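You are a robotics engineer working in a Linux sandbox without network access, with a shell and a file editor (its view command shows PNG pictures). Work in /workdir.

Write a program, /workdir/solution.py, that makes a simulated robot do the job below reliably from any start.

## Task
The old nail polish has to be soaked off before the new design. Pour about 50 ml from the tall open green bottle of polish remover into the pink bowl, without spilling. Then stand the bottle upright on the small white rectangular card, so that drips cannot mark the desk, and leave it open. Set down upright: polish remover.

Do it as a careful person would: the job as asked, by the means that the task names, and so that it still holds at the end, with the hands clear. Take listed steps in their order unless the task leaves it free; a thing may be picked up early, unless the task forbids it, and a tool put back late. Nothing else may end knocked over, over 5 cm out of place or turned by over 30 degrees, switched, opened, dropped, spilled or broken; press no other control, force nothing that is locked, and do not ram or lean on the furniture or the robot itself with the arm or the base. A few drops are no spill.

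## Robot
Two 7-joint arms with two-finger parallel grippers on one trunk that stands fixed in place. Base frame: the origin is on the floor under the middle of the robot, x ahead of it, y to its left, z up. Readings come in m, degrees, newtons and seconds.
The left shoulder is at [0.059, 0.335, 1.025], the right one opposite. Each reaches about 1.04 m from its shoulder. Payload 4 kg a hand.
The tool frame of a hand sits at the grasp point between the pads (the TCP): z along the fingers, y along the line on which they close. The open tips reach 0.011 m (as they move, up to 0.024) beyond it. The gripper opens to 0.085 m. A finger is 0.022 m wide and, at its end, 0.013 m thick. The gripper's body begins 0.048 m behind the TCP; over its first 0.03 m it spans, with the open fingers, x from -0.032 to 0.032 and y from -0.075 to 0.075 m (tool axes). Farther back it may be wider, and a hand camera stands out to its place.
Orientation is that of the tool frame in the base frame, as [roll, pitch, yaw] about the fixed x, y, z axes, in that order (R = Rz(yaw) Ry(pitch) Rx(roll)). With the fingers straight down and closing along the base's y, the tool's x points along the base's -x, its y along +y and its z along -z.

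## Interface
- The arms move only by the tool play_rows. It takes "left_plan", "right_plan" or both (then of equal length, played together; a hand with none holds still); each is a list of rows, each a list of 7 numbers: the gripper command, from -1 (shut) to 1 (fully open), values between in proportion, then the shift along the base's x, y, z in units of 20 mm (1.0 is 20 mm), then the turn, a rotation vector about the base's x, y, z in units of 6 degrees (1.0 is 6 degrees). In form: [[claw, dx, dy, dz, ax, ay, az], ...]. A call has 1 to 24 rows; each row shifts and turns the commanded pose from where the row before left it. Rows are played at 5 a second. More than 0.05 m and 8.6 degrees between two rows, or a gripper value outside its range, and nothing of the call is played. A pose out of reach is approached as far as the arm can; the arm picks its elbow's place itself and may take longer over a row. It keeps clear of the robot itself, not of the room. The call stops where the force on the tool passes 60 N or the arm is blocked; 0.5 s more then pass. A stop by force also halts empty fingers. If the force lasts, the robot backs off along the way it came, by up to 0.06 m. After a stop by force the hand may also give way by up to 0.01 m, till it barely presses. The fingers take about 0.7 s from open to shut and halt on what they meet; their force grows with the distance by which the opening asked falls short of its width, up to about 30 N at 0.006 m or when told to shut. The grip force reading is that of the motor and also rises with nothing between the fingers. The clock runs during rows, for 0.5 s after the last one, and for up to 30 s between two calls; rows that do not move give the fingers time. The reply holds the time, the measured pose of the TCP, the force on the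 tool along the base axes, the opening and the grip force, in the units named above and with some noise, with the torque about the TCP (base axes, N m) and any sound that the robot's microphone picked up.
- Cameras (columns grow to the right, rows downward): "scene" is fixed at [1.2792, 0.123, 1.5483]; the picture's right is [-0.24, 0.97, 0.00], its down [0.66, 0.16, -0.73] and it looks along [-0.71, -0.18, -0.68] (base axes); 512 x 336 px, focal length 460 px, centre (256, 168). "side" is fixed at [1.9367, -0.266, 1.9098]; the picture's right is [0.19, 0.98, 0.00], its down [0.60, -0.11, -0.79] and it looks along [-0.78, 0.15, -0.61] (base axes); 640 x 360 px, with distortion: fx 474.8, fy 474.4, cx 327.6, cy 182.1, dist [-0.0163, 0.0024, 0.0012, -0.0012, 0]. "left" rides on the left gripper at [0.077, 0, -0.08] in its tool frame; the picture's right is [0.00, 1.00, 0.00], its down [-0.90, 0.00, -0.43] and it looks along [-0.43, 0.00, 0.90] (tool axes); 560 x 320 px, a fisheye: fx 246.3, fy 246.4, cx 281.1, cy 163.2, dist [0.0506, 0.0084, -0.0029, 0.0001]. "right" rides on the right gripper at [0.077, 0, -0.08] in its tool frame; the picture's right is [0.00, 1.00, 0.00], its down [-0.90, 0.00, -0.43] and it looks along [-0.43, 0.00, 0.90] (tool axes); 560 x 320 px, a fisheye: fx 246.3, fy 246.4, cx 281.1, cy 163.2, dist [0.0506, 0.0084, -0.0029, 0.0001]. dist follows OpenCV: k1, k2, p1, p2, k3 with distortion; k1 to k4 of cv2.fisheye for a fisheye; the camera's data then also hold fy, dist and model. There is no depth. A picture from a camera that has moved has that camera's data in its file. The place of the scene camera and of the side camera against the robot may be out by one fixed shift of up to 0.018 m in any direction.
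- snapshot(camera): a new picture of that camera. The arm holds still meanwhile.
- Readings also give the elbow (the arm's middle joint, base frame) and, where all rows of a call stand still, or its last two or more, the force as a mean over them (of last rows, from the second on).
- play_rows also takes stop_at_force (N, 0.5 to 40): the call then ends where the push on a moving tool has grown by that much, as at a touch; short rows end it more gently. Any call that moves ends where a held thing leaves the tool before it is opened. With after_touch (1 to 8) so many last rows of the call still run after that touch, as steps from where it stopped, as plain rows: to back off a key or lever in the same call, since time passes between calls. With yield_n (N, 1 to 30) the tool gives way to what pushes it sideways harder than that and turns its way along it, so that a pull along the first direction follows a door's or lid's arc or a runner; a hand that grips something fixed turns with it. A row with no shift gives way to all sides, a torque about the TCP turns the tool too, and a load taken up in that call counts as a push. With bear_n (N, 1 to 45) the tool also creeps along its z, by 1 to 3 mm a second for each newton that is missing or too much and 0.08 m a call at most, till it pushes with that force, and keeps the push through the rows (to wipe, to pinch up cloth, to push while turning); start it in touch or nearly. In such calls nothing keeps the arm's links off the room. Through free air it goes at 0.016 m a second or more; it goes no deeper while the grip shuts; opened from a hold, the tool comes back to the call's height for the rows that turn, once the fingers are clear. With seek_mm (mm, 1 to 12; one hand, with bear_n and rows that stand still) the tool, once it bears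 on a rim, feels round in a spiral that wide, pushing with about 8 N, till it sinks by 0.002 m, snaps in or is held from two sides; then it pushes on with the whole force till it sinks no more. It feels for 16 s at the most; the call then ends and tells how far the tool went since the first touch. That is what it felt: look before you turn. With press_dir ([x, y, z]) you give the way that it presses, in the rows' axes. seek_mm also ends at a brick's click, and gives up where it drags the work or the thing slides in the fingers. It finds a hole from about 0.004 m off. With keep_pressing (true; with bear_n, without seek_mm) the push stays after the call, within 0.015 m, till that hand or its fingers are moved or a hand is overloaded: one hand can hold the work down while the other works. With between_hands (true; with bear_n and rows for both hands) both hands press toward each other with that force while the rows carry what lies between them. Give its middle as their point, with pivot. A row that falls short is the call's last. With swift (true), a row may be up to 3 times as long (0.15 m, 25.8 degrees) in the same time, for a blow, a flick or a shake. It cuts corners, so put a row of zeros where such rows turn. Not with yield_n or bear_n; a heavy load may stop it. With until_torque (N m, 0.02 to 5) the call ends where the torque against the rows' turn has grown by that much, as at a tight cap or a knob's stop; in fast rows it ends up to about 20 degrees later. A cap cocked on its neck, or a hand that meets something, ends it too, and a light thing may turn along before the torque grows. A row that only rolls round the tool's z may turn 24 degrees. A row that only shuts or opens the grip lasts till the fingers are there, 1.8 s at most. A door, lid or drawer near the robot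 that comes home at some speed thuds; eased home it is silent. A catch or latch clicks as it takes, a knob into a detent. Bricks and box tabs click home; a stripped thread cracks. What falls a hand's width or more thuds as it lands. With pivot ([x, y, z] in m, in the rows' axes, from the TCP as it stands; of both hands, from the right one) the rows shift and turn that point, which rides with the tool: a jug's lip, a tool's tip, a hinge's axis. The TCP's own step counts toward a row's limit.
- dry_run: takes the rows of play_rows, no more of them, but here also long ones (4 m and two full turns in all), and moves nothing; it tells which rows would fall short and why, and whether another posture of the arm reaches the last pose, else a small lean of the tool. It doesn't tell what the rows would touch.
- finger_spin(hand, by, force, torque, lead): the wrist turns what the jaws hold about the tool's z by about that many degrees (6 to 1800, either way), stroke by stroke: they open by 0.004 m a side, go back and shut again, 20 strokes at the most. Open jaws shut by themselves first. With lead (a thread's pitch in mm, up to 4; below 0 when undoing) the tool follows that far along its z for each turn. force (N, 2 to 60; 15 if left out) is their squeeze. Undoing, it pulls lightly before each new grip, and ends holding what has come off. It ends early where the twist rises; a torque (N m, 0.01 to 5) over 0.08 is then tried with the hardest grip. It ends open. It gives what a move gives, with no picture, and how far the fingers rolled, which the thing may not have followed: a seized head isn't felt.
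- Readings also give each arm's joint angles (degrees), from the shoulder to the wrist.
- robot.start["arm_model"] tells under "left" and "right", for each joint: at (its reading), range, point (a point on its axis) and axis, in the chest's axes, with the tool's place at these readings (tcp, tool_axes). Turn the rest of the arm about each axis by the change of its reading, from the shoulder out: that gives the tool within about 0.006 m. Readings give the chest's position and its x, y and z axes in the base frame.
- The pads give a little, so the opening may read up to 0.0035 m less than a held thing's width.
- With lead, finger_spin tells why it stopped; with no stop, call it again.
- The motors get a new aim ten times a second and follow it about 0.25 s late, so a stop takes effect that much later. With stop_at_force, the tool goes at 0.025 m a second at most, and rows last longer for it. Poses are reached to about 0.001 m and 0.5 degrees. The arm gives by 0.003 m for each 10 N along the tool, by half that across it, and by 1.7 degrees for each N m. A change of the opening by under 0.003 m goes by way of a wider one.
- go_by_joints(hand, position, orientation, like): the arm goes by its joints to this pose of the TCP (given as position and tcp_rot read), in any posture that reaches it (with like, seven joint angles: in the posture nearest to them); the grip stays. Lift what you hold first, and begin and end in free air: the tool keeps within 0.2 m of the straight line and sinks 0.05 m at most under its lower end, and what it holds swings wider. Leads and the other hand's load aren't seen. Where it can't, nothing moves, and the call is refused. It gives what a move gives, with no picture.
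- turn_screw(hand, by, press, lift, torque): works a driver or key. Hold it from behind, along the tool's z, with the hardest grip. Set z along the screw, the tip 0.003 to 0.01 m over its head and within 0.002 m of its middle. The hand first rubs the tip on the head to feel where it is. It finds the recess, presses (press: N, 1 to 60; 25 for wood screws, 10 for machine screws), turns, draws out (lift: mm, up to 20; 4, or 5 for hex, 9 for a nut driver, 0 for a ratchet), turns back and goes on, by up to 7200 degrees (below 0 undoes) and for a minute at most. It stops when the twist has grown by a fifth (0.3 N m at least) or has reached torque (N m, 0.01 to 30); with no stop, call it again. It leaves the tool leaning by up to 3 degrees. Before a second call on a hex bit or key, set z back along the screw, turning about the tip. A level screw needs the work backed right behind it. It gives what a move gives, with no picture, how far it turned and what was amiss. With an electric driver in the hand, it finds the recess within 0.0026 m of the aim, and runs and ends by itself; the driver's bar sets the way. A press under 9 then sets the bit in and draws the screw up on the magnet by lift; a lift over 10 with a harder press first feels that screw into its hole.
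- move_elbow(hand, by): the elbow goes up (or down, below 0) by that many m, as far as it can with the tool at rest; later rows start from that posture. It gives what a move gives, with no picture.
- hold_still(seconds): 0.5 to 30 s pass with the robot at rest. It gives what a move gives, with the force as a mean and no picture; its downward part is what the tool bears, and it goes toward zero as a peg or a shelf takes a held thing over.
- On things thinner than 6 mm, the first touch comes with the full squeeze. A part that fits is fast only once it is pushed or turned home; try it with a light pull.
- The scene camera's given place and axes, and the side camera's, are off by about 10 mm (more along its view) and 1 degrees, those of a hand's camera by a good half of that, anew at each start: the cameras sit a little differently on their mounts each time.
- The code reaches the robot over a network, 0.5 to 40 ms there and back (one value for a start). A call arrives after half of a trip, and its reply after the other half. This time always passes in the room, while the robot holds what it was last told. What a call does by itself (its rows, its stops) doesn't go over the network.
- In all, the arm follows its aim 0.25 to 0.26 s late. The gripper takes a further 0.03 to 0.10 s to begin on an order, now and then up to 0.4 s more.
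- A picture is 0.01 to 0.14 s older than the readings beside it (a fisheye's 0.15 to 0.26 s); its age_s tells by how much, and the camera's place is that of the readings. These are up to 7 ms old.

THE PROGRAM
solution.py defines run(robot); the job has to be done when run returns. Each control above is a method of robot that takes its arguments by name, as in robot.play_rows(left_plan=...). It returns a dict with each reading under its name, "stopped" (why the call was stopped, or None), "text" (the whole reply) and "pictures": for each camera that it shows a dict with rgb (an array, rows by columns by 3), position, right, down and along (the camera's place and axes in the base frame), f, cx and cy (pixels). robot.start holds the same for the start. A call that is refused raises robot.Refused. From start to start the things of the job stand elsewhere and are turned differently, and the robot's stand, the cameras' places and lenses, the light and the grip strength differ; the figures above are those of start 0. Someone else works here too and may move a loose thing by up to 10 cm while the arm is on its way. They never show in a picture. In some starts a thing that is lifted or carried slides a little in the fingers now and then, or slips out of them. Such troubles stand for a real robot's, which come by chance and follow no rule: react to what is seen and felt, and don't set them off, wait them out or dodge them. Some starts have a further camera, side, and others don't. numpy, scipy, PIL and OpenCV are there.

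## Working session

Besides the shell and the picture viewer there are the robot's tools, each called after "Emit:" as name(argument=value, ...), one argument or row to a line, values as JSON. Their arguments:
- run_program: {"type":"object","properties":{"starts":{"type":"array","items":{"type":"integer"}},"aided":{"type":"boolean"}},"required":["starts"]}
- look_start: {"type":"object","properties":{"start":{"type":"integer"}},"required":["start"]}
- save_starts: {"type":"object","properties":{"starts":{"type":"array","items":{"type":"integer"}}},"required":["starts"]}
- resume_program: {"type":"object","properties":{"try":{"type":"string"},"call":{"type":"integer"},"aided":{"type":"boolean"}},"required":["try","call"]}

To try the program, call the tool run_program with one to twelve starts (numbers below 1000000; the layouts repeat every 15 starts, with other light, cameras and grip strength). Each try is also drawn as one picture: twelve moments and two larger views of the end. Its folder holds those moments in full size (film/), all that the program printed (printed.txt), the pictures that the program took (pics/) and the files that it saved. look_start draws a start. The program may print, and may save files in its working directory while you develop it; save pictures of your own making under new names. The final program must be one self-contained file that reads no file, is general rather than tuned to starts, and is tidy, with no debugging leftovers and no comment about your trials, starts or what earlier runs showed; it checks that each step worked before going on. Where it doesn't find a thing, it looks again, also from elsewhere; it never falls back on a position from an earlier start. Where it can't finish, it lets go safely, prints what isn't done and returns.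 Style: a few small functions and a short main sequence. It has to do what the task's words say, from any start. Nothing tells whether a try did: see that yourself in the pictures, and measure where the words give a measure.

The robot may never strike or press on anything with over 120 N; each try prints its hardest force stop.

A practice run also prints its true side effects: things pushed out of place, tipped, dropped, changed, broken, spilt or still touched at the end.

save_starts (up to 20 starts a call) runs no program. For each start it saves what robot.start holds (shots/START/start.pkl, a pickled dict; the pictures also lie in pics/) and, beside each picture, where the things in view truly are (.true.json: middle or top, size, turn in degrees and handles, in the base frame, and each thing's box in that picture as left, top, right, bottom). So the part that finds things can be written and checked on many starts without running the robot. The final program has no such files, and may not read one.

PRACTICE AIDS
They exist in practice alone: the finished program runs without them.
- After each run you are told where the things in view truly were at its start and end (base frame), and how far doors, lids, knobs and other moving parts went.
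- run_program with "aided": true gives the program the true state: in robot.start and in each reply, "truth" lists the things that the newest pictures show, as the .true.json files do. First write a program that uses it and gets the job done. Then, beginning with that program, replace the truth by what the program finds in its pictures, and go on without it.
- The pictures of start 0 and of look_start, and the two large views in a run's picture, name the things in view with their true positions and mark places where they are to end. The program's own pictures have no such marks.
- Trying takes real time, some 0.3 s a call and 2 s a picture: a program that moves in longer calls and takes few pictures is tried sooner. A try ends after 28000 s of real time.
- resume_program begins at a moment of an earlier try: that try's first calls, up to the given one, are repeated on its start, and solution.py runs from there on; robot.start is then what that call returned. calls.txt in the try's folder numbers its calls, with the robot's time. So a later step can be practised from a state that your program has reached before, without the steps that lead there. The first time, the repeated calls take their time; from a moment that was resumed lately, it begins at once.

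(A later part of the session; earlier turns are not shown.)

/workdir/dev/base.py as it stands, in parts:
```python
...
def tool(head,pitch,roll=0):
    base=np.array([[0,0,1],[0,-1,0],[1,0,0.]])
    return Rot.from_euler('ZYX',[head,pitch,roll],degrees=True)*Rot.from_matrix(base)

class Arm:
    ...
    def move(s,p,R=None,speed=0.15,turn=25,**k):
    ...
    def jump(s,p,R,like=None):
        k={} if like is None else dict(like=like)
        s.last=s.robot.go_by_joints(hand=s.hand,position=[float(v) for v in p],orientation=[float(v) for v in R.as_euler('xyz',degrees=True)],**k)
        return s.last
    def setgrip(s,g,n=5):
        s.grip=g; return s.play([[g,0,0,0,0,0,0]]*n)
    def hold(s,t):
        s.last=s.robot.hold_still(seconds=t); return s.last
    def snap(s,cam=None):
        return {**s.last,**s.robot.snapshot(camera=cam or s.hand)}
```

Emit:
run_program(
  starts=[0],
  aided=true,
)

```text
start 0: the program ran to its end; ended at 121 s after 20 calls; force stops 0; side effects: none; picture: runs/003_start0/film.png
truly, at the start (base frame, m): polish remover bottle middle [0.714, -0.136, 0.832], turned -94.0 degrees; soaking bowl middle [0.64, 0.3, 0.773], turned -90.0 degrees; colour test card middle [0.832, -0.325, 0.75], turned -83.0 degrees; top coat brush cap middle [0.678, -0.207, 0.79], turned 170.0 degrees; mobile phone middle [0.645, -0.225, 0.756], turned -172.0 degrees; base coat brush cap middle [0.745, 0.133, 0.794], turned -174.0 degrees; top coat bottle middle [0.678, -0.207, 0.78], turned 170.0 degrees; clear palette dish middle [0.682, 0.089, 0.756], turned 161.0 degrees; red polish brush cap middle [0.737, 0.057, 0.796], turned -165.0 degrees; base coat bottle middle [0.745, 0.133, 0.778], turned -174.0 degrees; cotton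 wad middle [0.618, 0.0, 0.757]; black-footed practice nail middle [0.737, 0.335, 0.767], turned 14.0 degrees; dotting tool middle [0.652, -0.092, 0.753], turned 65.0 degrees; remover cap middle [0.61, -0.06, 0.759], turned -90.0 degrees; silver glitter pot lid middle [0.75, 0.091, 0.764], turned -90.0 degrees; red polish bottle middle [0.737, 0.057, 0.775], turned -165.0 degrees
truly, at the end (base frame, m): polish remover bottle middle [0.714, -0.136, 0.832], turned -94.0 degrees; soaking bowl middle [0.64, 0.3, 0.773], turned -90.0 degrees; colour test card middle [0.832, -0.325, 0.75], turned -83.0 degrees; base coat brush cap middle [0.745, 0.133, 0.794], turned -174.0 degrees; red polish brush cap middle [0.737, 0.057, 0.796], turned -165.0 degrees; clear palette dish middle [0.682, 0.089, 0.756], turned 161.0 degrees; base coat bottle middle [0.745, 0.133, 0.778], turned -174.0 degrees; coral polish brush cap middle [0.735, -0.002, 0.791], turned 180.0 degrees; red polish bottle middle [0.737, 0.057, 0.775], turned -165.0 degrees; silver glitter pot lid middle [0.75, 0.091, 0.764], turned -90.0 degrees; cotton wad middle [0.618, 0.0, 0.757]; coral polish bottle middle [0.735, -0.002, 0.776], turned 180.0 degrees; white polish brush cap middle [0.738, -0.06, 0.792], turned 180.0 degrees; remover cap middle [0.61, -0.06, 0.759], turned -90.0 degrees; liner brush middle [0.696, -0.017, 0.753], turned 120.0 degrees; black-footed practice nail middle [0.737, 0.335, 0.767], turned 14.0 degrees
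14.412634134292603
16.646588802337646
[0.6802, -0.45, 1.0301] [-64.2, 75.8, -104.1, 77.1, 54.7, 62.6, 31.1] [] 23.993196487426758
[0.6799, -0.0495, 1.0298] [34.7, 46.2, -20.6, 63.0, 66.9, 78.1, -102.4] [] 34.00583457946777
[0.6038, 0.1456, 1.0002] [19.1, 40.8, -42.9, 84.9, 72.0, 33.1, -62.0] [] 41.72628331184387
1 [4.3, -3.8, 1.7] [0.27, 0.41, 0.49]
1 [5.0, -3.9, 1.1] [0.28, 0.47, 0.47]
1 [4.4, -4.1, 1.7] [0.27, 0.42, 0.51]
1 [5.0, -4.1, 1.2] [0.31, 0.41, 0.48]
5 [3.6, -3.9, 2.1] [0.25, 0.45, 0.47]
5 [3.8, -3.7, 1.8] [0.29, 0.49, 0.51]
5 [5.0, -4.6, 1.3] [0.28, 0.44, 0.48]
5 [4.1, -4.5, 1.7] [0.3, 0.44, 0.49]
20 [4.1, -4.3, 1.6] [0.29, 0.47, 0.52]
20 [4.6, -4.2, 1.4] [0.28, 0.44, 0.51]
20 [3.4, -4.3, 2.1] [0.24, 0.43, 0.52]
time: 120.6
left_position: [0.4977, 0.2168, 1.0255]
left_tcp_rot: [-180.0, 0.1, 179.5]
left_contact_force: [-4.6, 4.9, -1.3]
left_mean force: [-4.46, 4.31, -1.4]
left_wrist_torque: [-0.07, -0.19, -0.32]
left_finger_gap: 0.0841
left_gripper_force: 0.1
left_joint angles: [-9.1, 24.7, -35.7, 83.8, 14.6, 76.0, 152.9]
left_elbow: [0.2276, 0.3625, 1.4087]
right_position: [0.6037, 0.1456, 1.0003]
right_tcp_rot: [-179.5, -44.8, 34.6]
right_contact_force: [3.4, -4.3, 2.1]
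right_mean force: [4.41, -4.34, 1.39]
right_wrist_torque: [0.24, 0.43, 0.52]
right_finger_gap: 0.0855
right_gripper_force: 0.1
right_joint angles: [19.1, 40.8, -42.9, 85.0, 72.0, 33.1, -62.0]
right_elbow: [0.3187, -0.2485, 1.3451]
chest position: [0.0003, 0.0, 1.0249]
chest axes: [[1.0, 0.0, 0.0], [0.0, 1.0, 0.0], [0.0, 0.0, 1.0]]
```

```bash
cd /workdir; ls -R runs/003_start0 | head -50; cat runs/003_start0/calls.txt; python - <<'E'
import pickle,numpy as np,cv2
L=pickle.load(open('runs/003_start0/log.pkl','rb'))
ims=[cv2.resize(l['pictures']['right']['rgb'],None,fx=1.5,fy=1.5,interpolation=cv2.INTER_CUBIC) for l in L[1:]]
cv2.imwrite('pics/a.png',np.vstack([np.hstack(ims[:2]),np.hstack(ims[2:])])[...,::-1])
print(L[1]['truth'][:2]); print({k:v for k,v in L[1]['pictures']['right'].items() if k!='rgb'})
E
```

```text
runs/003_start0:
calls.txt
film
film.png
log.pkl
pics
printed.txt
solution.py

runs/003_start0/film:
00_0s.png
01_12s.png
02_19s.png
03_31s.png
04_37s.png
05_42s.png
06_48s.png
07_53s.png
08_59s.png
09_100s.png
10_121s.png
11_121s.png

runs/003_start0/pics:
000_left.json
000_left.png
000_right.json
000_right.png
000_scene.json
000_scene.png
000_side.json
000_side.png
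003_right.json
003_right.png
006_right.json
006_right.png
010_right.json
010_right.png
013_right.json
013_right.png
1 12.2 s go_by_joints
2 12.2 s snapshot
3 19.2 s play_rows
4 19.2 s snapshot
5 25.0 s play_rows
6 25.7 s play_rows
7 25.7 s snapshot
8 30.7 s play_rows
9 30.7 s snapshot
10 32.3 s hold_still
11 33.8 s hold_still
12 35.3 s hold_still
13 36.9 s hold_still
14 42.4 s hold_still
15 47.9 s hold_still
16 53.5 s hold_still
17 59.0 s hold_still
18 79.5 s hold_still
19 100.0 s hold_still
20 120.6 s hold_still
[{'name': 'polish remover bottle', 'centre': [0.714, -0.136, 0.832], 'size': [0.074, 0.041, 0.165], 'yaw': -94.0, 'tilt': 0, 'foot_top_z': [0.75, 0.915]}, {'name': 'soaking bowl', 'centre': [0.64, 0.3, 0.773], 'size': [0.12, 0.117, 0.046], 'yaw': -90.0, 'tilt': 0, 'foot_top_z': [0.75, 0.796]}]
{'position': array([ 0.5386, -0.2497,  1.1611]), 'right': array([ 1.5e-03, -1.0e+00,  4.0e-04]), 'down': array([-0.9078, -0.0015, -0.4193]), 'along': array([ 4.193e-01,  3.000e-04, -9.078e-01]), 'f': 246.3, 'cx': 281.1, 'cy': 163.2, 'fy': 246.4, 'dist': array([ 0.0506,  0.0084, -0.0029,  0.0001]), 'model': 'fisheye', 'age_s': 0.179}
```

View /workdir/pics/a.png

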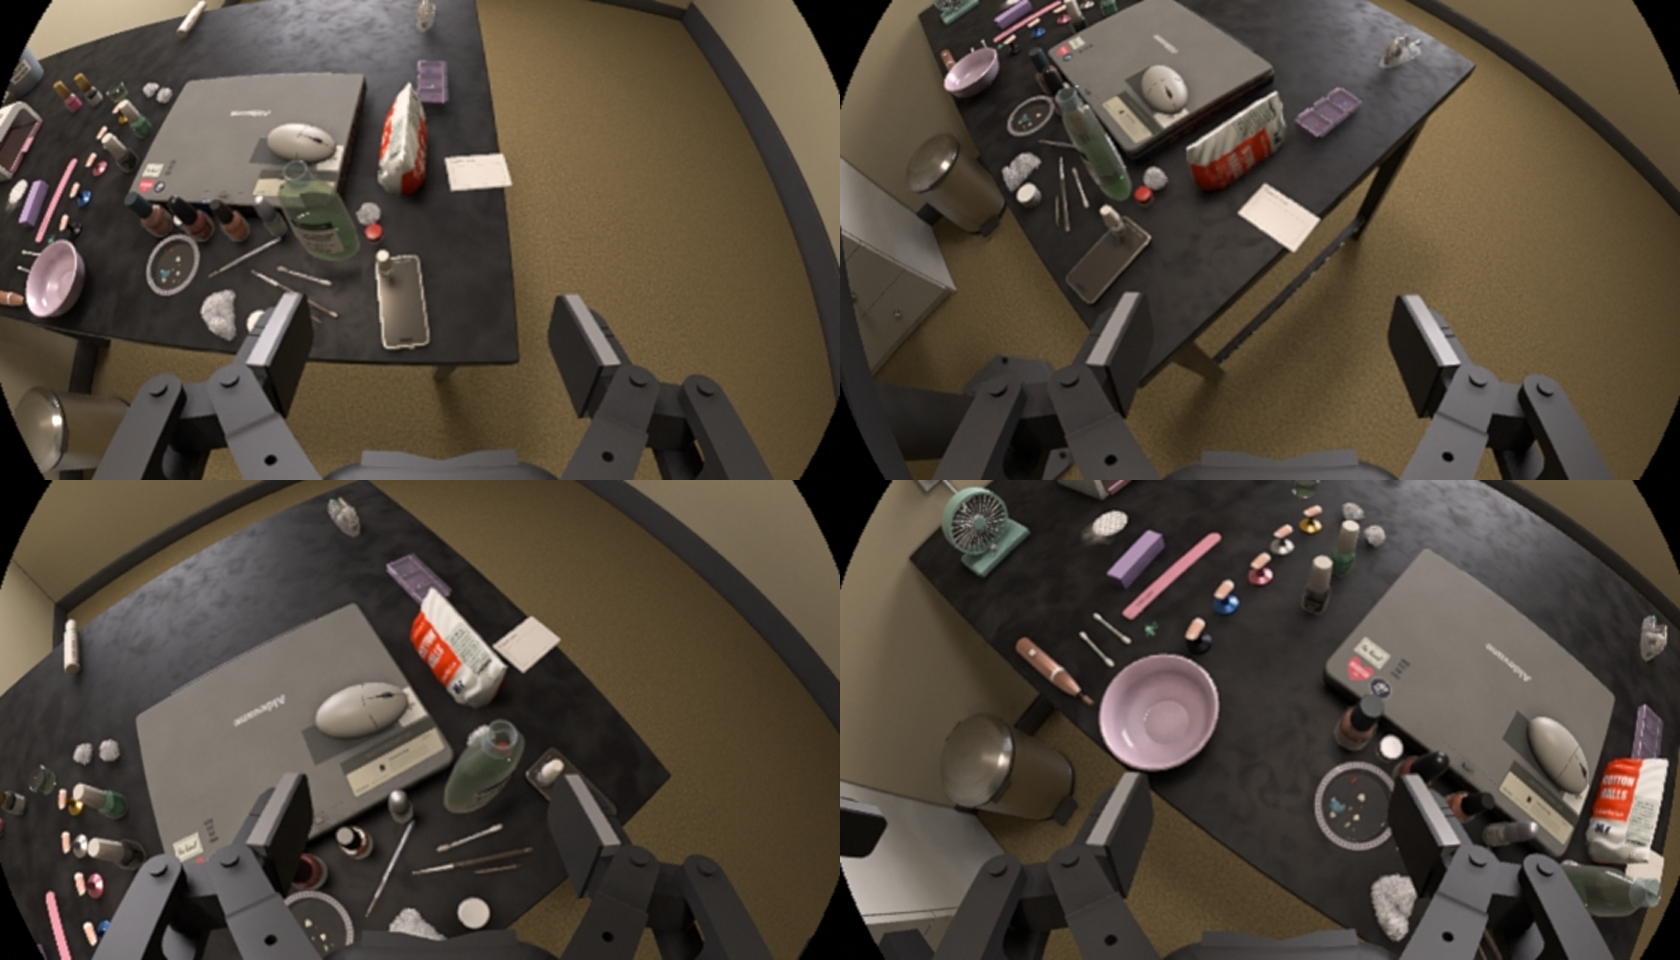

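View /workdir/runs/003_start0/film.png

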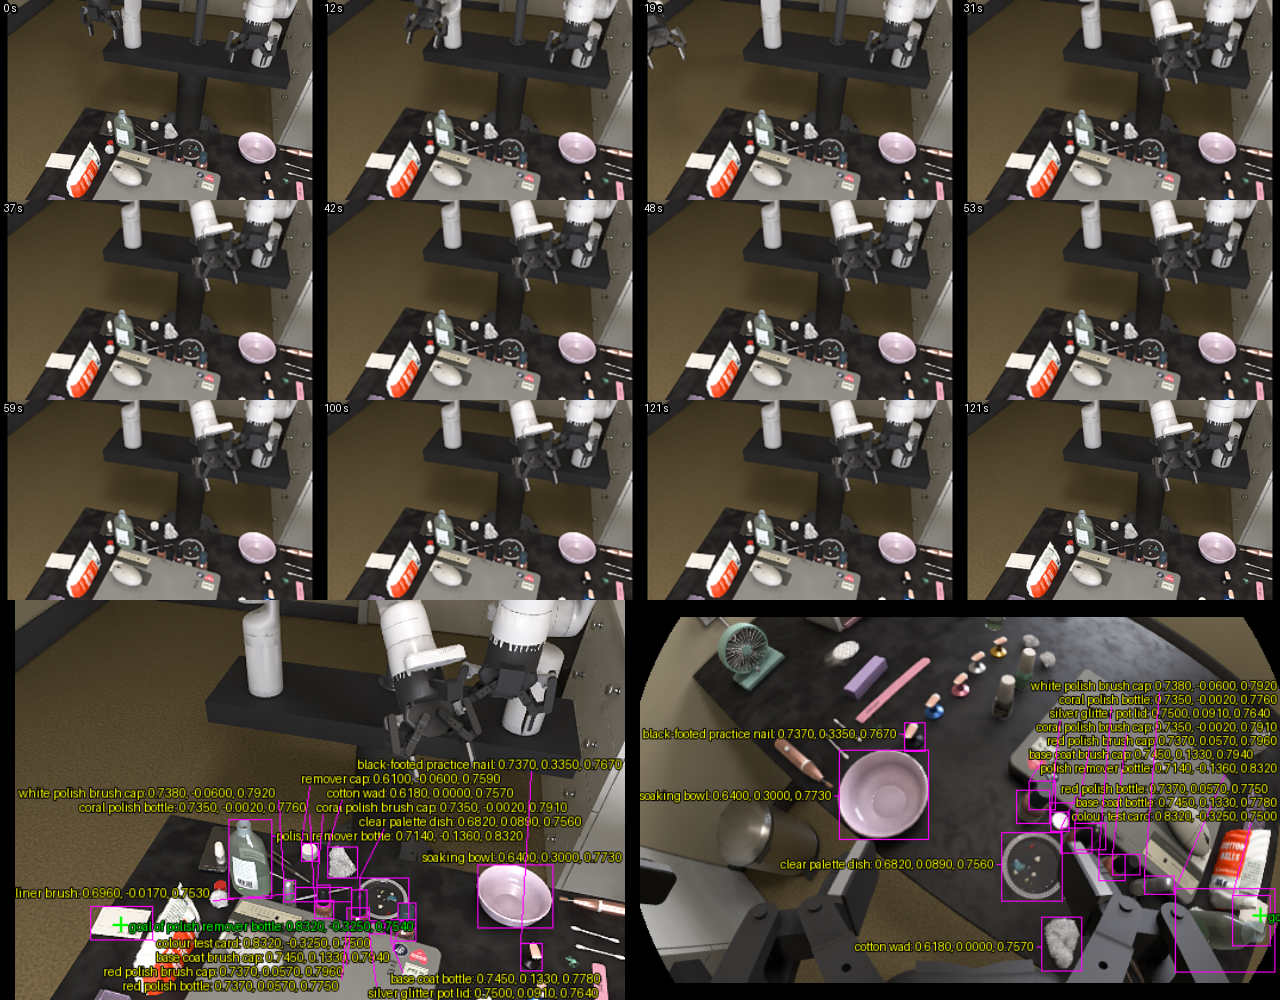

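```bash
cd /workdir/dev; cat > e2.py <<'E'
def truth(r,n): return next((t for t in r['truth'] if t['name'].startswith(n)),None)
def run(robot):
    a=Arm(robot); l=Arm(robot,'left'); log=[robot.start]
    b=truth(robot.start,'polish remover b'); bowl=truth(robot.start,'soaking'); card=truth(robot.start,'colour')
    l.move((0.6,0.52,1.15))
    a.jump((.55,-.25,1.05),tool(0,40),like=[0,30,0,110,0,-10,0])
    head=(b['yaw']+45)%90-45; P=20
    R=tool(head,P); g=np.array([*b['centre'][:2],0.85]); f=R.apply([0,0,1])
    a.move(g-0.16*f+[0,0,.03],R); log.append(a.snap())
    a.move(g-0.09*f,R); log.append(a.snap())
    for T in [2,2,2,5,5,5,15,15]:
        r=a.hold(T); print(T,r['right_mean force'],r['right_wrist_torque'])
    a.move(g,R,speed=.05); log.append(a.snap()); print(a.last['text'])
    a.setgrip(-1,8); print(a.last['text']); log.append(a.snap())
    a.move(g+[0,0,.12],R,speed=.08); log.append(a.snap()); print(truth(log[-1],'polish remover b'))
    for T in [2,2,2,5,5,5,15,15]:
        r=a.hold(T); print(T,r['right_mean force'],r['right_wrist_torque'])
    c=np.array(bowl['centre']); H=45
    a.move(np.r_[c[:2]+0.08*np.array([-.707,.707]),0.95],tool(H,P),speed=.1); log.append(a.snap()); log.append(a.snap('left')); log.append(a.snap('side'))
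    print(a.last['text']); print(truth(log[-1],'polish remover b'))
    r=a.hold(10); print(r['right_mean force'],r['right_wrist_torque'])
    pickle.dump(log,open('log.pkl','wb'))
E
cat base.py e2.py > ../solution.py
```

```text
(no output)
```

Emit:
run_program(
  starts=[0],
  aided=true,
)

```text
start 0: the program ran to its end; ended at 161 s after 34 calls; force stops 0; side effects: remover is still touched; picture: runs/004_start0/film.png
truly, at the start (base frame, m): polish remover bottle middle [0.714, -0.136, 0.832], turned -94.0 degrees; soaking bowl middle [0.64, 0.3, 0.773], turned -90.0 degrees; colour test card middle [0.832, -0.325, 0.75], turned -83.0 degrees; top coat brush cap middle [0.678, -0.207, 0.79], turned 170.0 degrees; mobile phone middle [0.645, -0.225, 0.756], turned -172.0 degrees; base coat brush cap middle [0.745, 0.133, 0.794], turned -174.0 degrees; top coat bottle middle [0.678, -0.207, 0.78], turned 170.0 degrees; clear palette dish middle [0.682, 0.089, 0.756], turned 161.0 degrees; red polish brush cap middle [0.737, 0.057, 0.796], turned -165.0 degrees; base coat bottle middle [0.745, 0.133, 0.778], turned -174.0 degrees; cotton wad middle [0.618, 0.0, 0.757]; black-footed practice nail middle [0.737, 0.335, 0.767], turned 14.0 degrees; dotting tool middle [0.652, -0.092, 0.753], turned 65.0 degrees; remover cap middle [0.61, -0.06, 0.759], turned -90.0 degrees; silver glitter pot lid middle [0.75, 0.091, 0.764], turned -90.0 degrees; red polish bottle middle [0.737, 0.057, 0.775], turned -165.0 degrees
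truly, at the end (base frame, m): polish remover bottle middle [0.583, 0.358, 0.933], turned -45.0 degrees; soaking bowl middle [0.64, 0.3, 0.773], turned -90.0 degrees; colour test card middle [0.832, -0.325, 0.75], turned -83.0 degrees; electric nail file middle [0.605, 0.471, 0.76], turned -90.0 degrees; clean cotton swab middle [0.66, 0.438, 0.753], turned -98.0 degrees; clean cotton swab middle [0.693, 0.443, 0.753], turned -94.0 degrees; black-footed practice nail middle [0.737, 0.335, 0.767], turned 14.0 degrees; blue-footed practice nail middle [0.799, 0.343, 0.767], turned 7.0 degrees; emery board middle [0.805, 0.435, 0.752], turned -2.0 degrees; base coat brush cap middle [0.745, 0.133, 0.794], turned -174.0 degrees; buffer block middle [0.79, 0.49, 0.762], turned 6.0 degrees; base coat bottle middle [0.745, 0.133, 0.778], turned -174.0 degrees; black polish brush cap middle [0.865, 0.255, 0.791], turned -170.0 degrees; pink-footed practice nail middle [0.861, 0.335, 0.767], turned 0.0 degrees; clear palette dish middle [0.682, 0.089, 0.756], turned 161.0 degrees; black polish bottle middle [0.865, 0.255, 0.774], turned -170.0 degrees
truly, parts that move: mouse wheel turns from 0 (shut) to 360 (open) degrees: 0 at the start, 0 to 0 on the way, 0 at the end
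ts allow a turn about the tool's z of: [80.0, -360.0]
chest position: [0.0003, 0.0, 1.0249]
chest axes: [[1.0, 0.0, 0.0], [0.0, 1.0, 0.0], [0.0, 0.0, 1.0]]
time: 82.5
left_position: [0.5919, 0.496, 1.14]
left_tcp_rot: [-180.0, 0.0, 180.0]
left_contact_force: [0.5, -0.1, 0.5]
left_mean force: [-0.1, -0.04, 0.09]
left_wrist_torque: [-0.02, 0.01, -0.02]
left_finger_gap: 0.0854
left_gripper_force: 0.1
left_joint angles: [-34.5, 50.1, -80.8, 34.2, 58.6, 117.5, 175.9]
left_elbow: [0.3142, 0.5206, 1.2997]
right_position: [0.7135, -0.136, 0.8498]
right_tcp_rot: [-179.9, -69.9, -4.3]
right_contact_force: [-1.1, -0.3, 0.1]
right_mean force: [-0.17, 0.06, 0.01]
right_wrist_torque: [-0.02, -0.02, 0.0]
right_finger_gap: 0.0673
right_gripper_force: 29.9
right_joint angles: [21.0, 57.1, -13.7, 110.1, 141.6, 65.5, -161.5]
right_elbow: [0.3899, -0.2091, 1.256]
right joints allow a turn about the tool's z of: [80.0, -360.0]
chest position: [0.0003, 0.0, 1.0249]
chest axes: [[1.0, 0.0, 0.0], [0.0, 1.0, 0.0], [0.0, 0.0, 1.0]]
{'name': 'polish remover bottle', 'centre': [0.715, -0.136, 0.952], 'size': [0.074, 0.041, 0.165], 'yaw': -94.0, 'tilt': 0, 'foot_top_z': [0.87, 1.035]}
2 [-0.2, 0.03, -1.6] [0.0, -0.01, 0.0]
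2 [-0.07, 0.04, -1.38] [0.01, -0.01, 0.01]
2 [0.1, -0.18, -1.43] [0.0, -0.03, -0.04]
5 [0.0, -0.01, -1.42] [0.02, -0.02, 0.02]
5 [-0.1, -0.02, -1.27] [0.01, 0.0, -0.01]
5 [-0.01, 0.05, -1.34] [0.04, -0.01, 0.0]
15 [0.02, -0.01, -1.27] [0.01, 0.03, -0.01]
15 [0.01, -0.05, -1.41] [0.03, 0.01, -0.01]
time: 150.1
left_position: [0.592, 0.496, 1.14]
left_tcp_rot: [-180.0, 0.0, 180.0]
left_contact_force: [0.6, -1.0, -0.6]
left_wrist_torque: [-0.02, -0.02, -0.01]
left_finger_gap: 0.0854
left_gripper_force: 0.0
left_joint angles: [-34.5, 50.1, -80.7, 34.2, 58.6, 117.5, 175.9]
left_elbow: [0.3137, 0.522, 1.2993]
right_position: [0.5819, 0.3576, 0.9509]
right_tcp_rot: [-179.9, -69.9, 44.6]
right_contact_force: [1.0, 0.3, -1.3]
right_wrist_torque: [-0.04, -0.01, -0.01]
right_finger_gap: 0.0673
right_gripper_force: 29.7
right_joint angles: [44.6, 57.5, -23.5, 76.7, 143.3, 31.9, -132.9]
right_elbow: [0.3173, -0.0847, 1.2537]
right joints allow a turn about the tool's z of: [130.0, -360.0]
chest position: [0.0003, 0.0, 1.0249]
chest axes: [[1.0, 0.0, 0.0], [0.0, 1.0, 0.0], [0.0, 0.0, 1.0]]
{'name': 'polish remover bottle', 'centre': [0.583, 0.358, 0.933], 'size': [0.074, 0.041, 0.165], 'yaw': -45.0, 'tilt': 0, 'foot_top_z': [0.851, 1.016]}
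[0.0, -0.02, -1.4] [0.03, -0.03, -0.02]
```

```bash
cd /workdir; head -12 runs/004_start0/printed.txt; cat > dev/show.py <<'E'
import pickle,numpy as np,cv2,sys
def mont(ims,cols=2,sc=1.5,out='/workdir/pics/a.png'):
    ims=[cv2.resize(i,None,fx=sc,fy=sc,interpolation=cv2.INTER_CUBIC) for i in ims]
    h=max(i.shape[0] for i in ims); w=max(i.shape[1] for i in ims)
    M=np.zeros((h*((len(ims)+cols-1)//cols),w*cols,3),np.uint8)
    for k,i in enumerate(ims): M[k//cols*h:k//cols*h+i.shape[0],k%cols*w:k%cols*w+i.shape[1]]=i
    cv2.imwrite(out,M[...,::-1])
if __name__=='__main__':
    L=pickle.load(open(sys.argv[1]+'/log.pkl','rb'))
    mont([p['rgb'] for l in L[1:] for p in l['pictures'].values()],int(sys.argv[2]) if len(sys.argv)>2 else 2,float(sys.argv[3]) if len(sys.argv)>3 else 1.5)
E
python dev/show.py runs/004_start0; cat runs/004_start0/calls.txt | tail -8
```

```text
2 [0.09, -0.09, -0.1] [0.0, 0.01, -0.02]
2 [0.03, -0.11, -0.09] [0.02, 0.0, -0.01]
2 [-0.05, -0.05, -0.03] [-0.04, 0.01, 0.02]
5 [0.02, -0.12, -0.01] [0.02, -0.01, -0.01]
5 [-0.01, -0.05, -0.04] [-0.03, 0.03, -0.02]
5 [-0.08, -0.01, 0.09] [-0.04, 0.0, 0.02]
15 [0.02, -0.01, -0.06] [0.0, -0.01, -0.03]
15 [-0.03, 0.03, 0.02] [0.04, 0.03, 0.01]
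time: 80.0
left_position: [0.5919, 0.496, 1.14]
left_tcp_rot: [-180.0, 0.0, 180.0]
left_contact_force: [0.7, -0.1, 0.1]
27 125.5 s hold_still
28 141.0 s hold_still
29 146.4 s play_rows
30 150.1 s play_rows
31 150.1 s snapshot
32 150.2 s snapshot
33 150.2 s snapshot
34 160.8 s hold_still
```

View /workdir/pics/a.png

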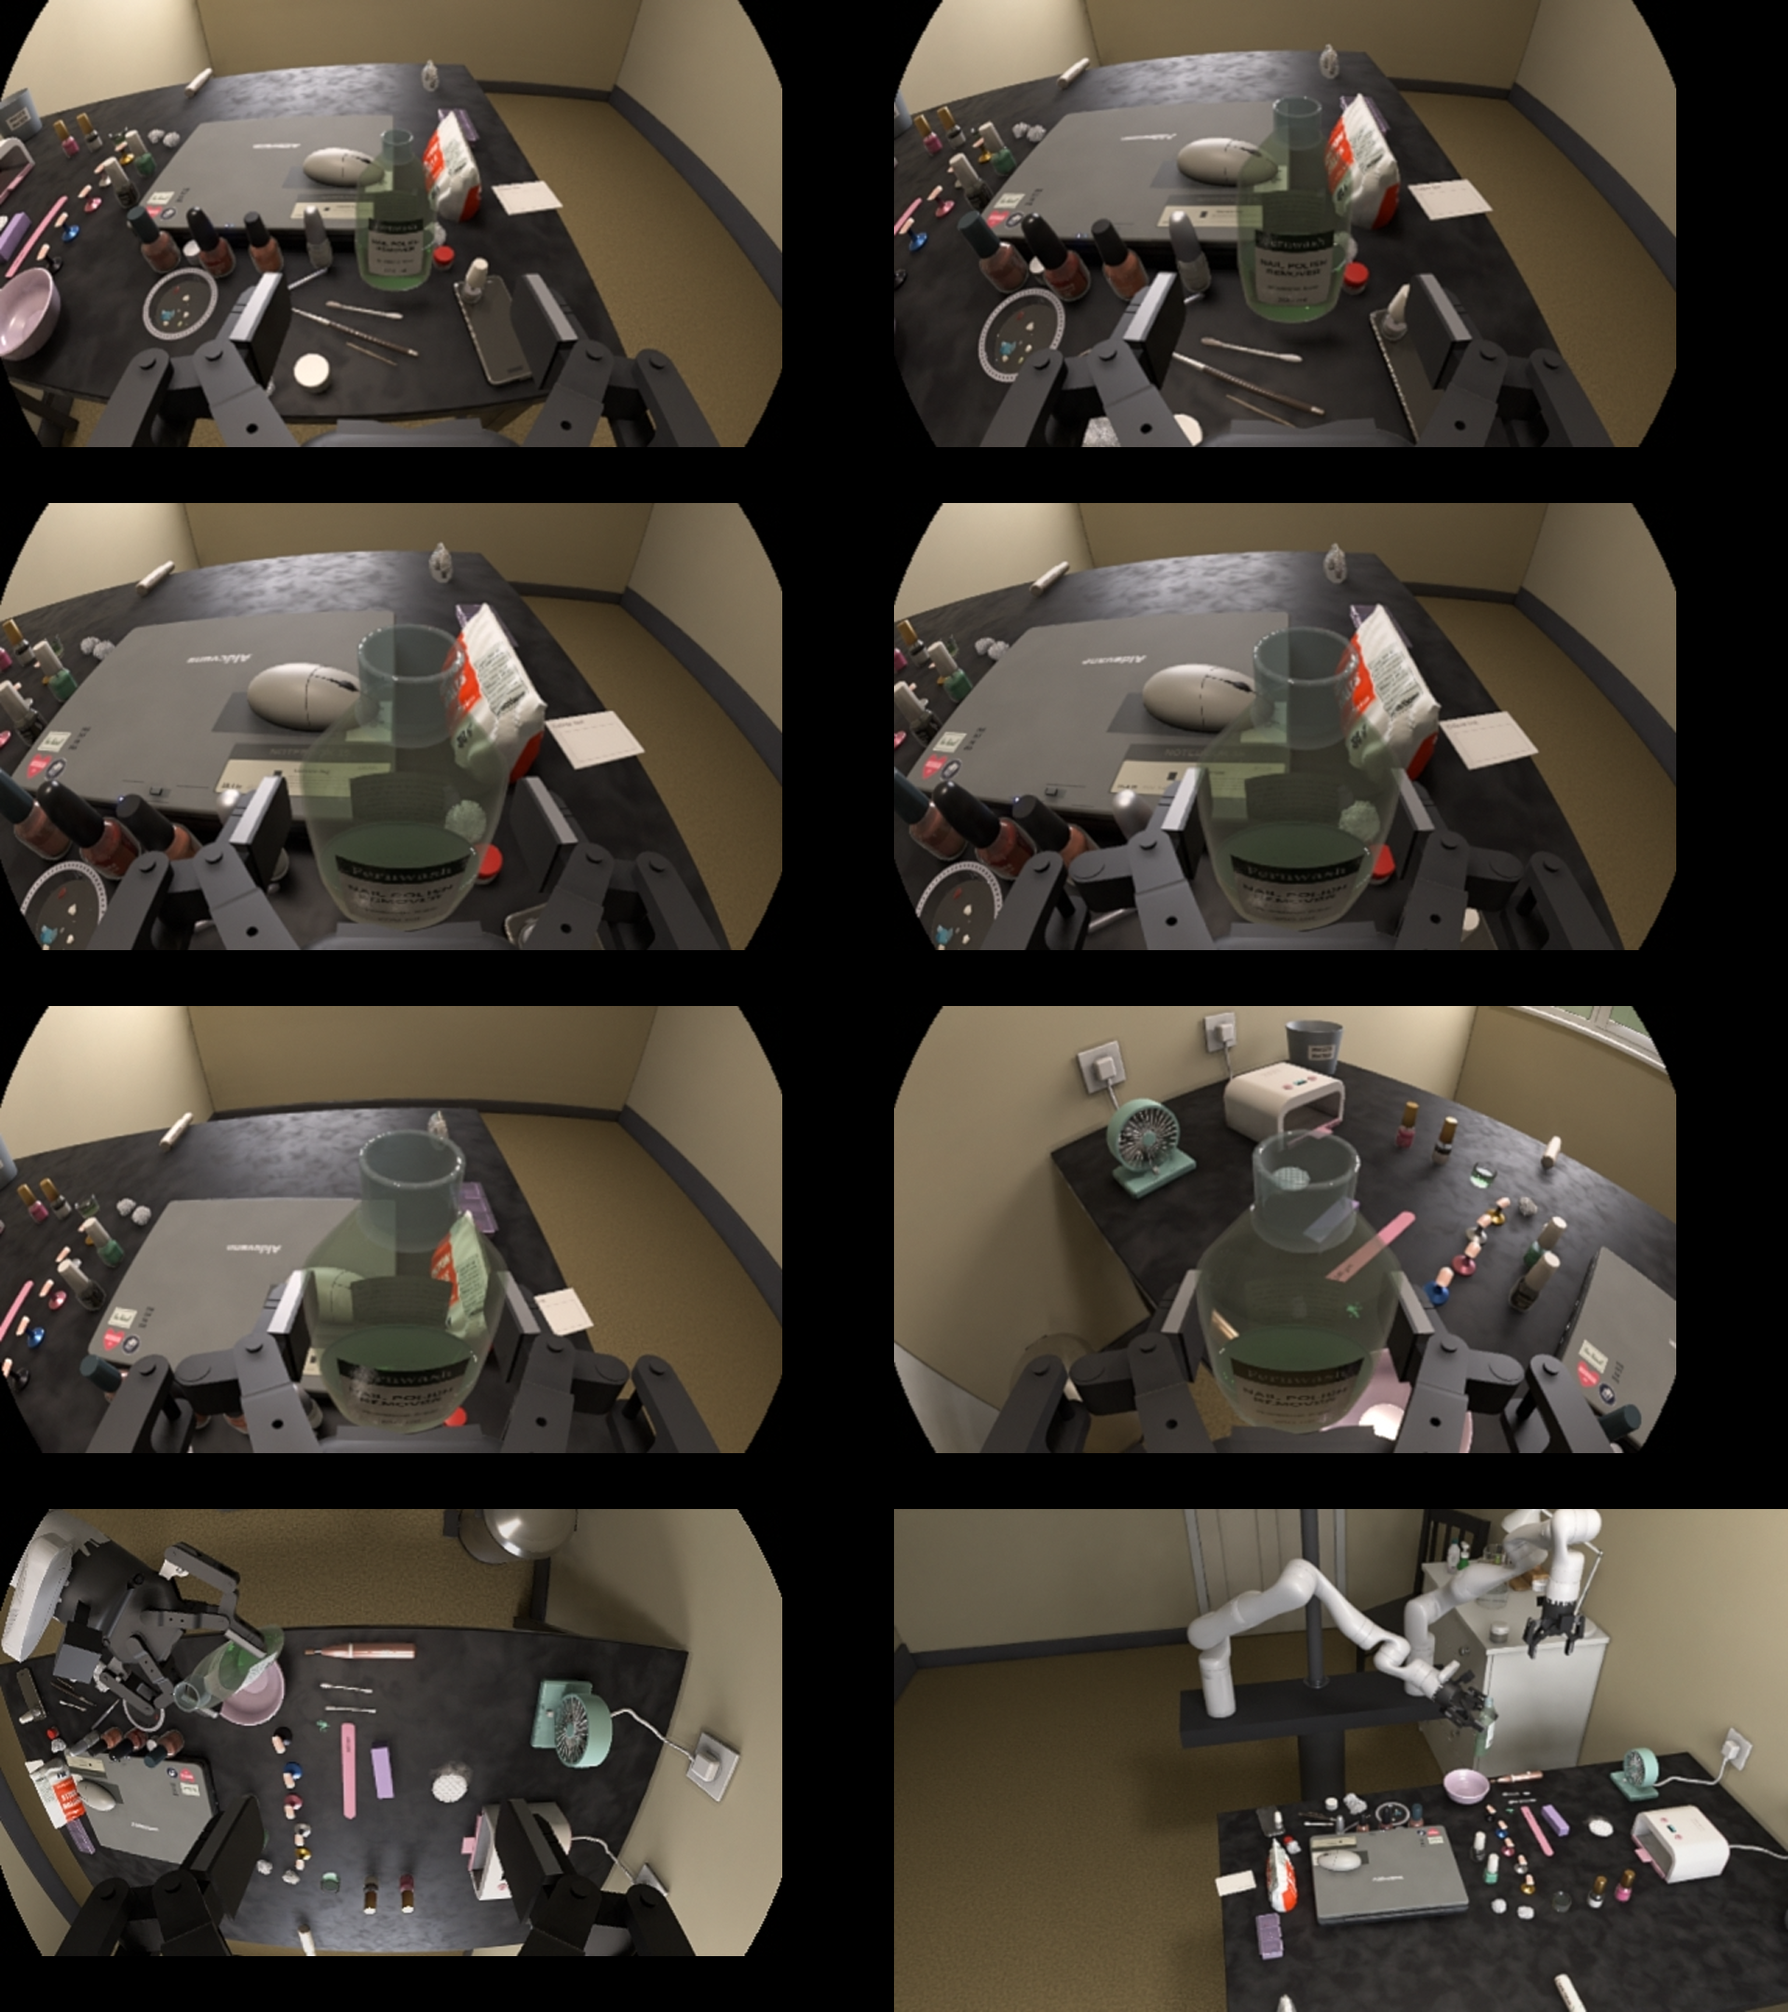

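```bash
cd /workdir/dev; cat > e3.py <<'E'
def truth(r,n): return next((t for t in r['truth'] if t['name'].startswith(n)),None)
def run(robot):
    a=Arm(robot); a.grip=-1; l=Arm(robot,'left'); log=[robot.start]
    c=np.array([.64,.3,.89]); H=45; P=20
    f=np.array([np.cos(np.radians(H)),np.sin(np.radians(H)),0]); d=np.array([f[1],-f[0],0]); up=np.array([0,0,1.])
    def at(th,z=0):
        T=Rot.from_rotvec(f*th,degrees=True)
        return c-0.01*d+z*up-T.apply(0.065*up+0.011*d),T*tool(H,P)
    r=a.hold(30); print('w0',r['right_mean force'])
    a.move(*at(30,.08),speed=.1); a.move(*at(55,.03),speed=.1); log.append(a.snap()); log.append(a.snap('left'))
    for th in range(60,92,3):
        a.move(*at(th),speed=.05,turn=8)
        if th in (75,84): log.append(a.snap()); log.append(a.snap('left'))
        a.hold(3); r=a.hold(15); print(th,r['right_mean force'],r['right_position'],r['right_tcp_rot'],r['right_joint angles'],[k for k in r if 'sound' in k or 'heard' in k])
    log.append(a.snap()); log.append(a.snap('side')); print(log[-1]['truth'][:2])
    a.move(*at(55,.03),speed=.1);a.move(*at(0,.13),speed=.1); log.append(a.snap()); log.append(a.snap('left'))
    r=a.hold(30); print('w1',r['right_mean force'])
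    pickle.dump(log,open('log.pkl','wb'))
E
cat base.py e3.py > ../solution.py
```

```text
(no output)
```

Emit:
resume_program(
  try="004_start0",
  call=34,
  aided=true,
)

```text
start 0: the program ran to its end; ended at 460 s after 49 calls; force stops 0; side effects: remover is still touched; picture: runs/005_start0/film.png
truly, at the start (base frame, m): polish remover bottle middle [0.714, -0.136, 0.832], turned -94.0 degrees; soaking bowl middle [0.64, 0.3, 0.773], turned -90.0 degrees; colour test card middle [0.832, -0.325, 0.75], turned -83.0 degrees; top coat brush cap middle [0.678, -0.207, 0.79], turned 170.0 degrees; mobile phone middle [0.645, -0.225, 0.756], turned -172.0 degrees; base coat brush cap middle [0.745, 0.133, 0.794], turned -174.0 degrees; top coat bottle middle [0.678, -0.207, 0.78], turned 170.0 degrees; clear palette dish middle [0.682, 0.089, 0.756], turned 161.0 degrees; red polish brush cap middle [0.737, 0.057, 0.796], turned -165.0 degrees; base coat bottle middle [0.745, 0.133, 0.778], turned -174.0 degrees; cotton wad middle [0.618, 0.0, 0.757]; black-footed practice nail middle [0.737, 0.335, 0.767], turned 14.0 degrees; dotting tool middle [0.652, -0.092, 0.753], turned 65.0 degrees; remover cap middle [0.61, -0.06, 0.759], turned -90.0 degrees; silver glitter pot lid middle [0.75, 0.091, 0.764], turned -90.0 degrees; red polish bottle middle [0.737, 0.057, 0.775], turned -165.0 degrees
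truly, at the end (base frame, m): polish remover bottle middle [0.626, 0.314, 0.934], turned -45.0 degrees; soaking bowl middle [0.64, 0.3, 0.773], turned -90.0 degrees; colour test card middle [0.832, -0.325, 0.75], turned -83.0 degrees; sanding bit middle [0.605, 0.394, 0.76], turned to 0.0 degrees (shut 0.0, open 360.0); black-footed practice nail middle [0.737, 0.335, 0.767], turned 14.0 degrees; clean cotton swab middle [0.66, 0.438, 0.753], turned -98.0 degrees; clean cotton swab middle [0.693, 0.443, 0.753], turned -94.0 degrees; electric nail file middle [0.605, 0.471, 0.76], turned -90.0 degrees; base coat brush cap middle [0.745, 0.133, 0.794], turned -174.0 degrees; blue-footed practice nail middle [0.799, 0.343, 0.767], turned 7.0 degrees; base coat bottle middle [0.745, 0.133, 0.778], turned -174.0 degrees; black polish brush cap middle [0.865, 0.255, 0.791], turned -170.0 degrees; emery board middle [0.805, 0.435, 0.752], turned -2.0 degrees; pink-footed practice nail middle [0.861, 0.335, 0.767], turned 0.0 degrees; clear palette dish middle [0.682, 0.089, 0.756], turned 161.0 degrees; buffer block middle [0.79, 0.49, 0.762], turned 6.0 degrees
truly, parts that move: sanding bit turns from 0 (shut) to 360 (open) degrees: 0 at the start, 0 to 0 on the way, 0 at the end; electric file switch slides from 0 (shut) to 9 (open) mm: 0 at the start, 0 to 0 on the way, 0 at the end
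w0 [0.01, -0.02, -1.36]
60 [0.04, -0.02, -1.4] [0.5896, 0.351, 0.8668] [-101.3, -28.1, -22.0] [15.5, 107.0, -95.6, 76.5, 175.6, 30.4, -131.4] []
63 [0.0, -0.09, -1.36] [0.5879, 0.3516, 0.8707] [-100.0, -25.5, -23.1] [15.8, 109.0, -98.6, 76.8, 176.0, 30.6, -131.0] []
66 [0.02, 0.04, -1.41] [0.5882, 0.3525, 0.8723] [-98.5, -22.3, -23.2] [15.9, 111.1, -101.4, 76.2, 175.9, 28.5, -130.7] []
69 [-0.02, -0.02, -1.44] [0.5885, 0.3534, 0.8771] [-97.7, -19.6, -23.5] [16.0, 111.6, -102.8, 76.1, 175.4, 27.9, -131.6] []
72 [-0.01, 0.03, -1.4] [0.5862, 0.3526, 0.8806] [-96.4, -16.7, -23.9] [16.4, 113.8, -106.1, 76.6, 175.1, 27.5, -130.6] []
75 [-0.02, -0.01, -1.39] [0.5868, 0.3531, 0.8843] [-95.3, -14.3, -24.7] [17.0, 115.6, -109.0, 76.5, 175.6, 27.2, -130.3] []
78 [-0.02, 0.07, -1.44] [0.5863, 0.3541, 0.8869] [-93.8, -11.3, -24.6] [17.4, 117.1, -111.1, 76.1, 176.1, 25.4, -131.4] []
81 [-0.03, -0.03, -1.38] [0.5863, 0.3531, 0.8909] [-93.4, -8.2, -24.7] [17.5, 117.5, -112.3, 76.3, 175.1, 25.3, -132.4] []
84 [-0.09, 0.06, -1.34] [0.586, 0.3542, 0.8938] [-91.9, -6.0, -24.9] [18.1, 119.0, -114.5, 76.0, 176.2, 24.0, -133.3] []
87 [-0.01, -0.01, -1.06] [0.5868, 0.3539, 0.8981] [-91.2, -2.5, -24.9] [18.6, 119.8, -116.2, 75.9, 175.6, 23.5, -134.6] []
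90 [-0.02, 0.04, -0.98] [0.5867, 0.3525, 0.9007] [-89.9, -0.3, -24.9] [19.4, 121.9, -119.7, 76.1, 175.1, 22.5, -132.8] []
[{'name': 'polish remover bottle', 'centre': [0.571, 0.367, 0.9], 'size': [0.074, 0.041, 0.165], 'yaw': -49.0, 'tilt': 89, 'foot_top_z': [0.863, 0.938]}, {'name': 'soaking bowl', 'centre': [0.64, 0.3, 0.773], 'size': [0.12, 0.117, 0.046], 'yaw': -90.0, 'tilt': 0, 'foot_top_z': [0.75, 0.796]}]
w1 [0.03, 0.02, -1.01]
```

```bash
cd /workdir; python dev/show.py runs/005_start0 2 1.4
```

```text
(no output)
```

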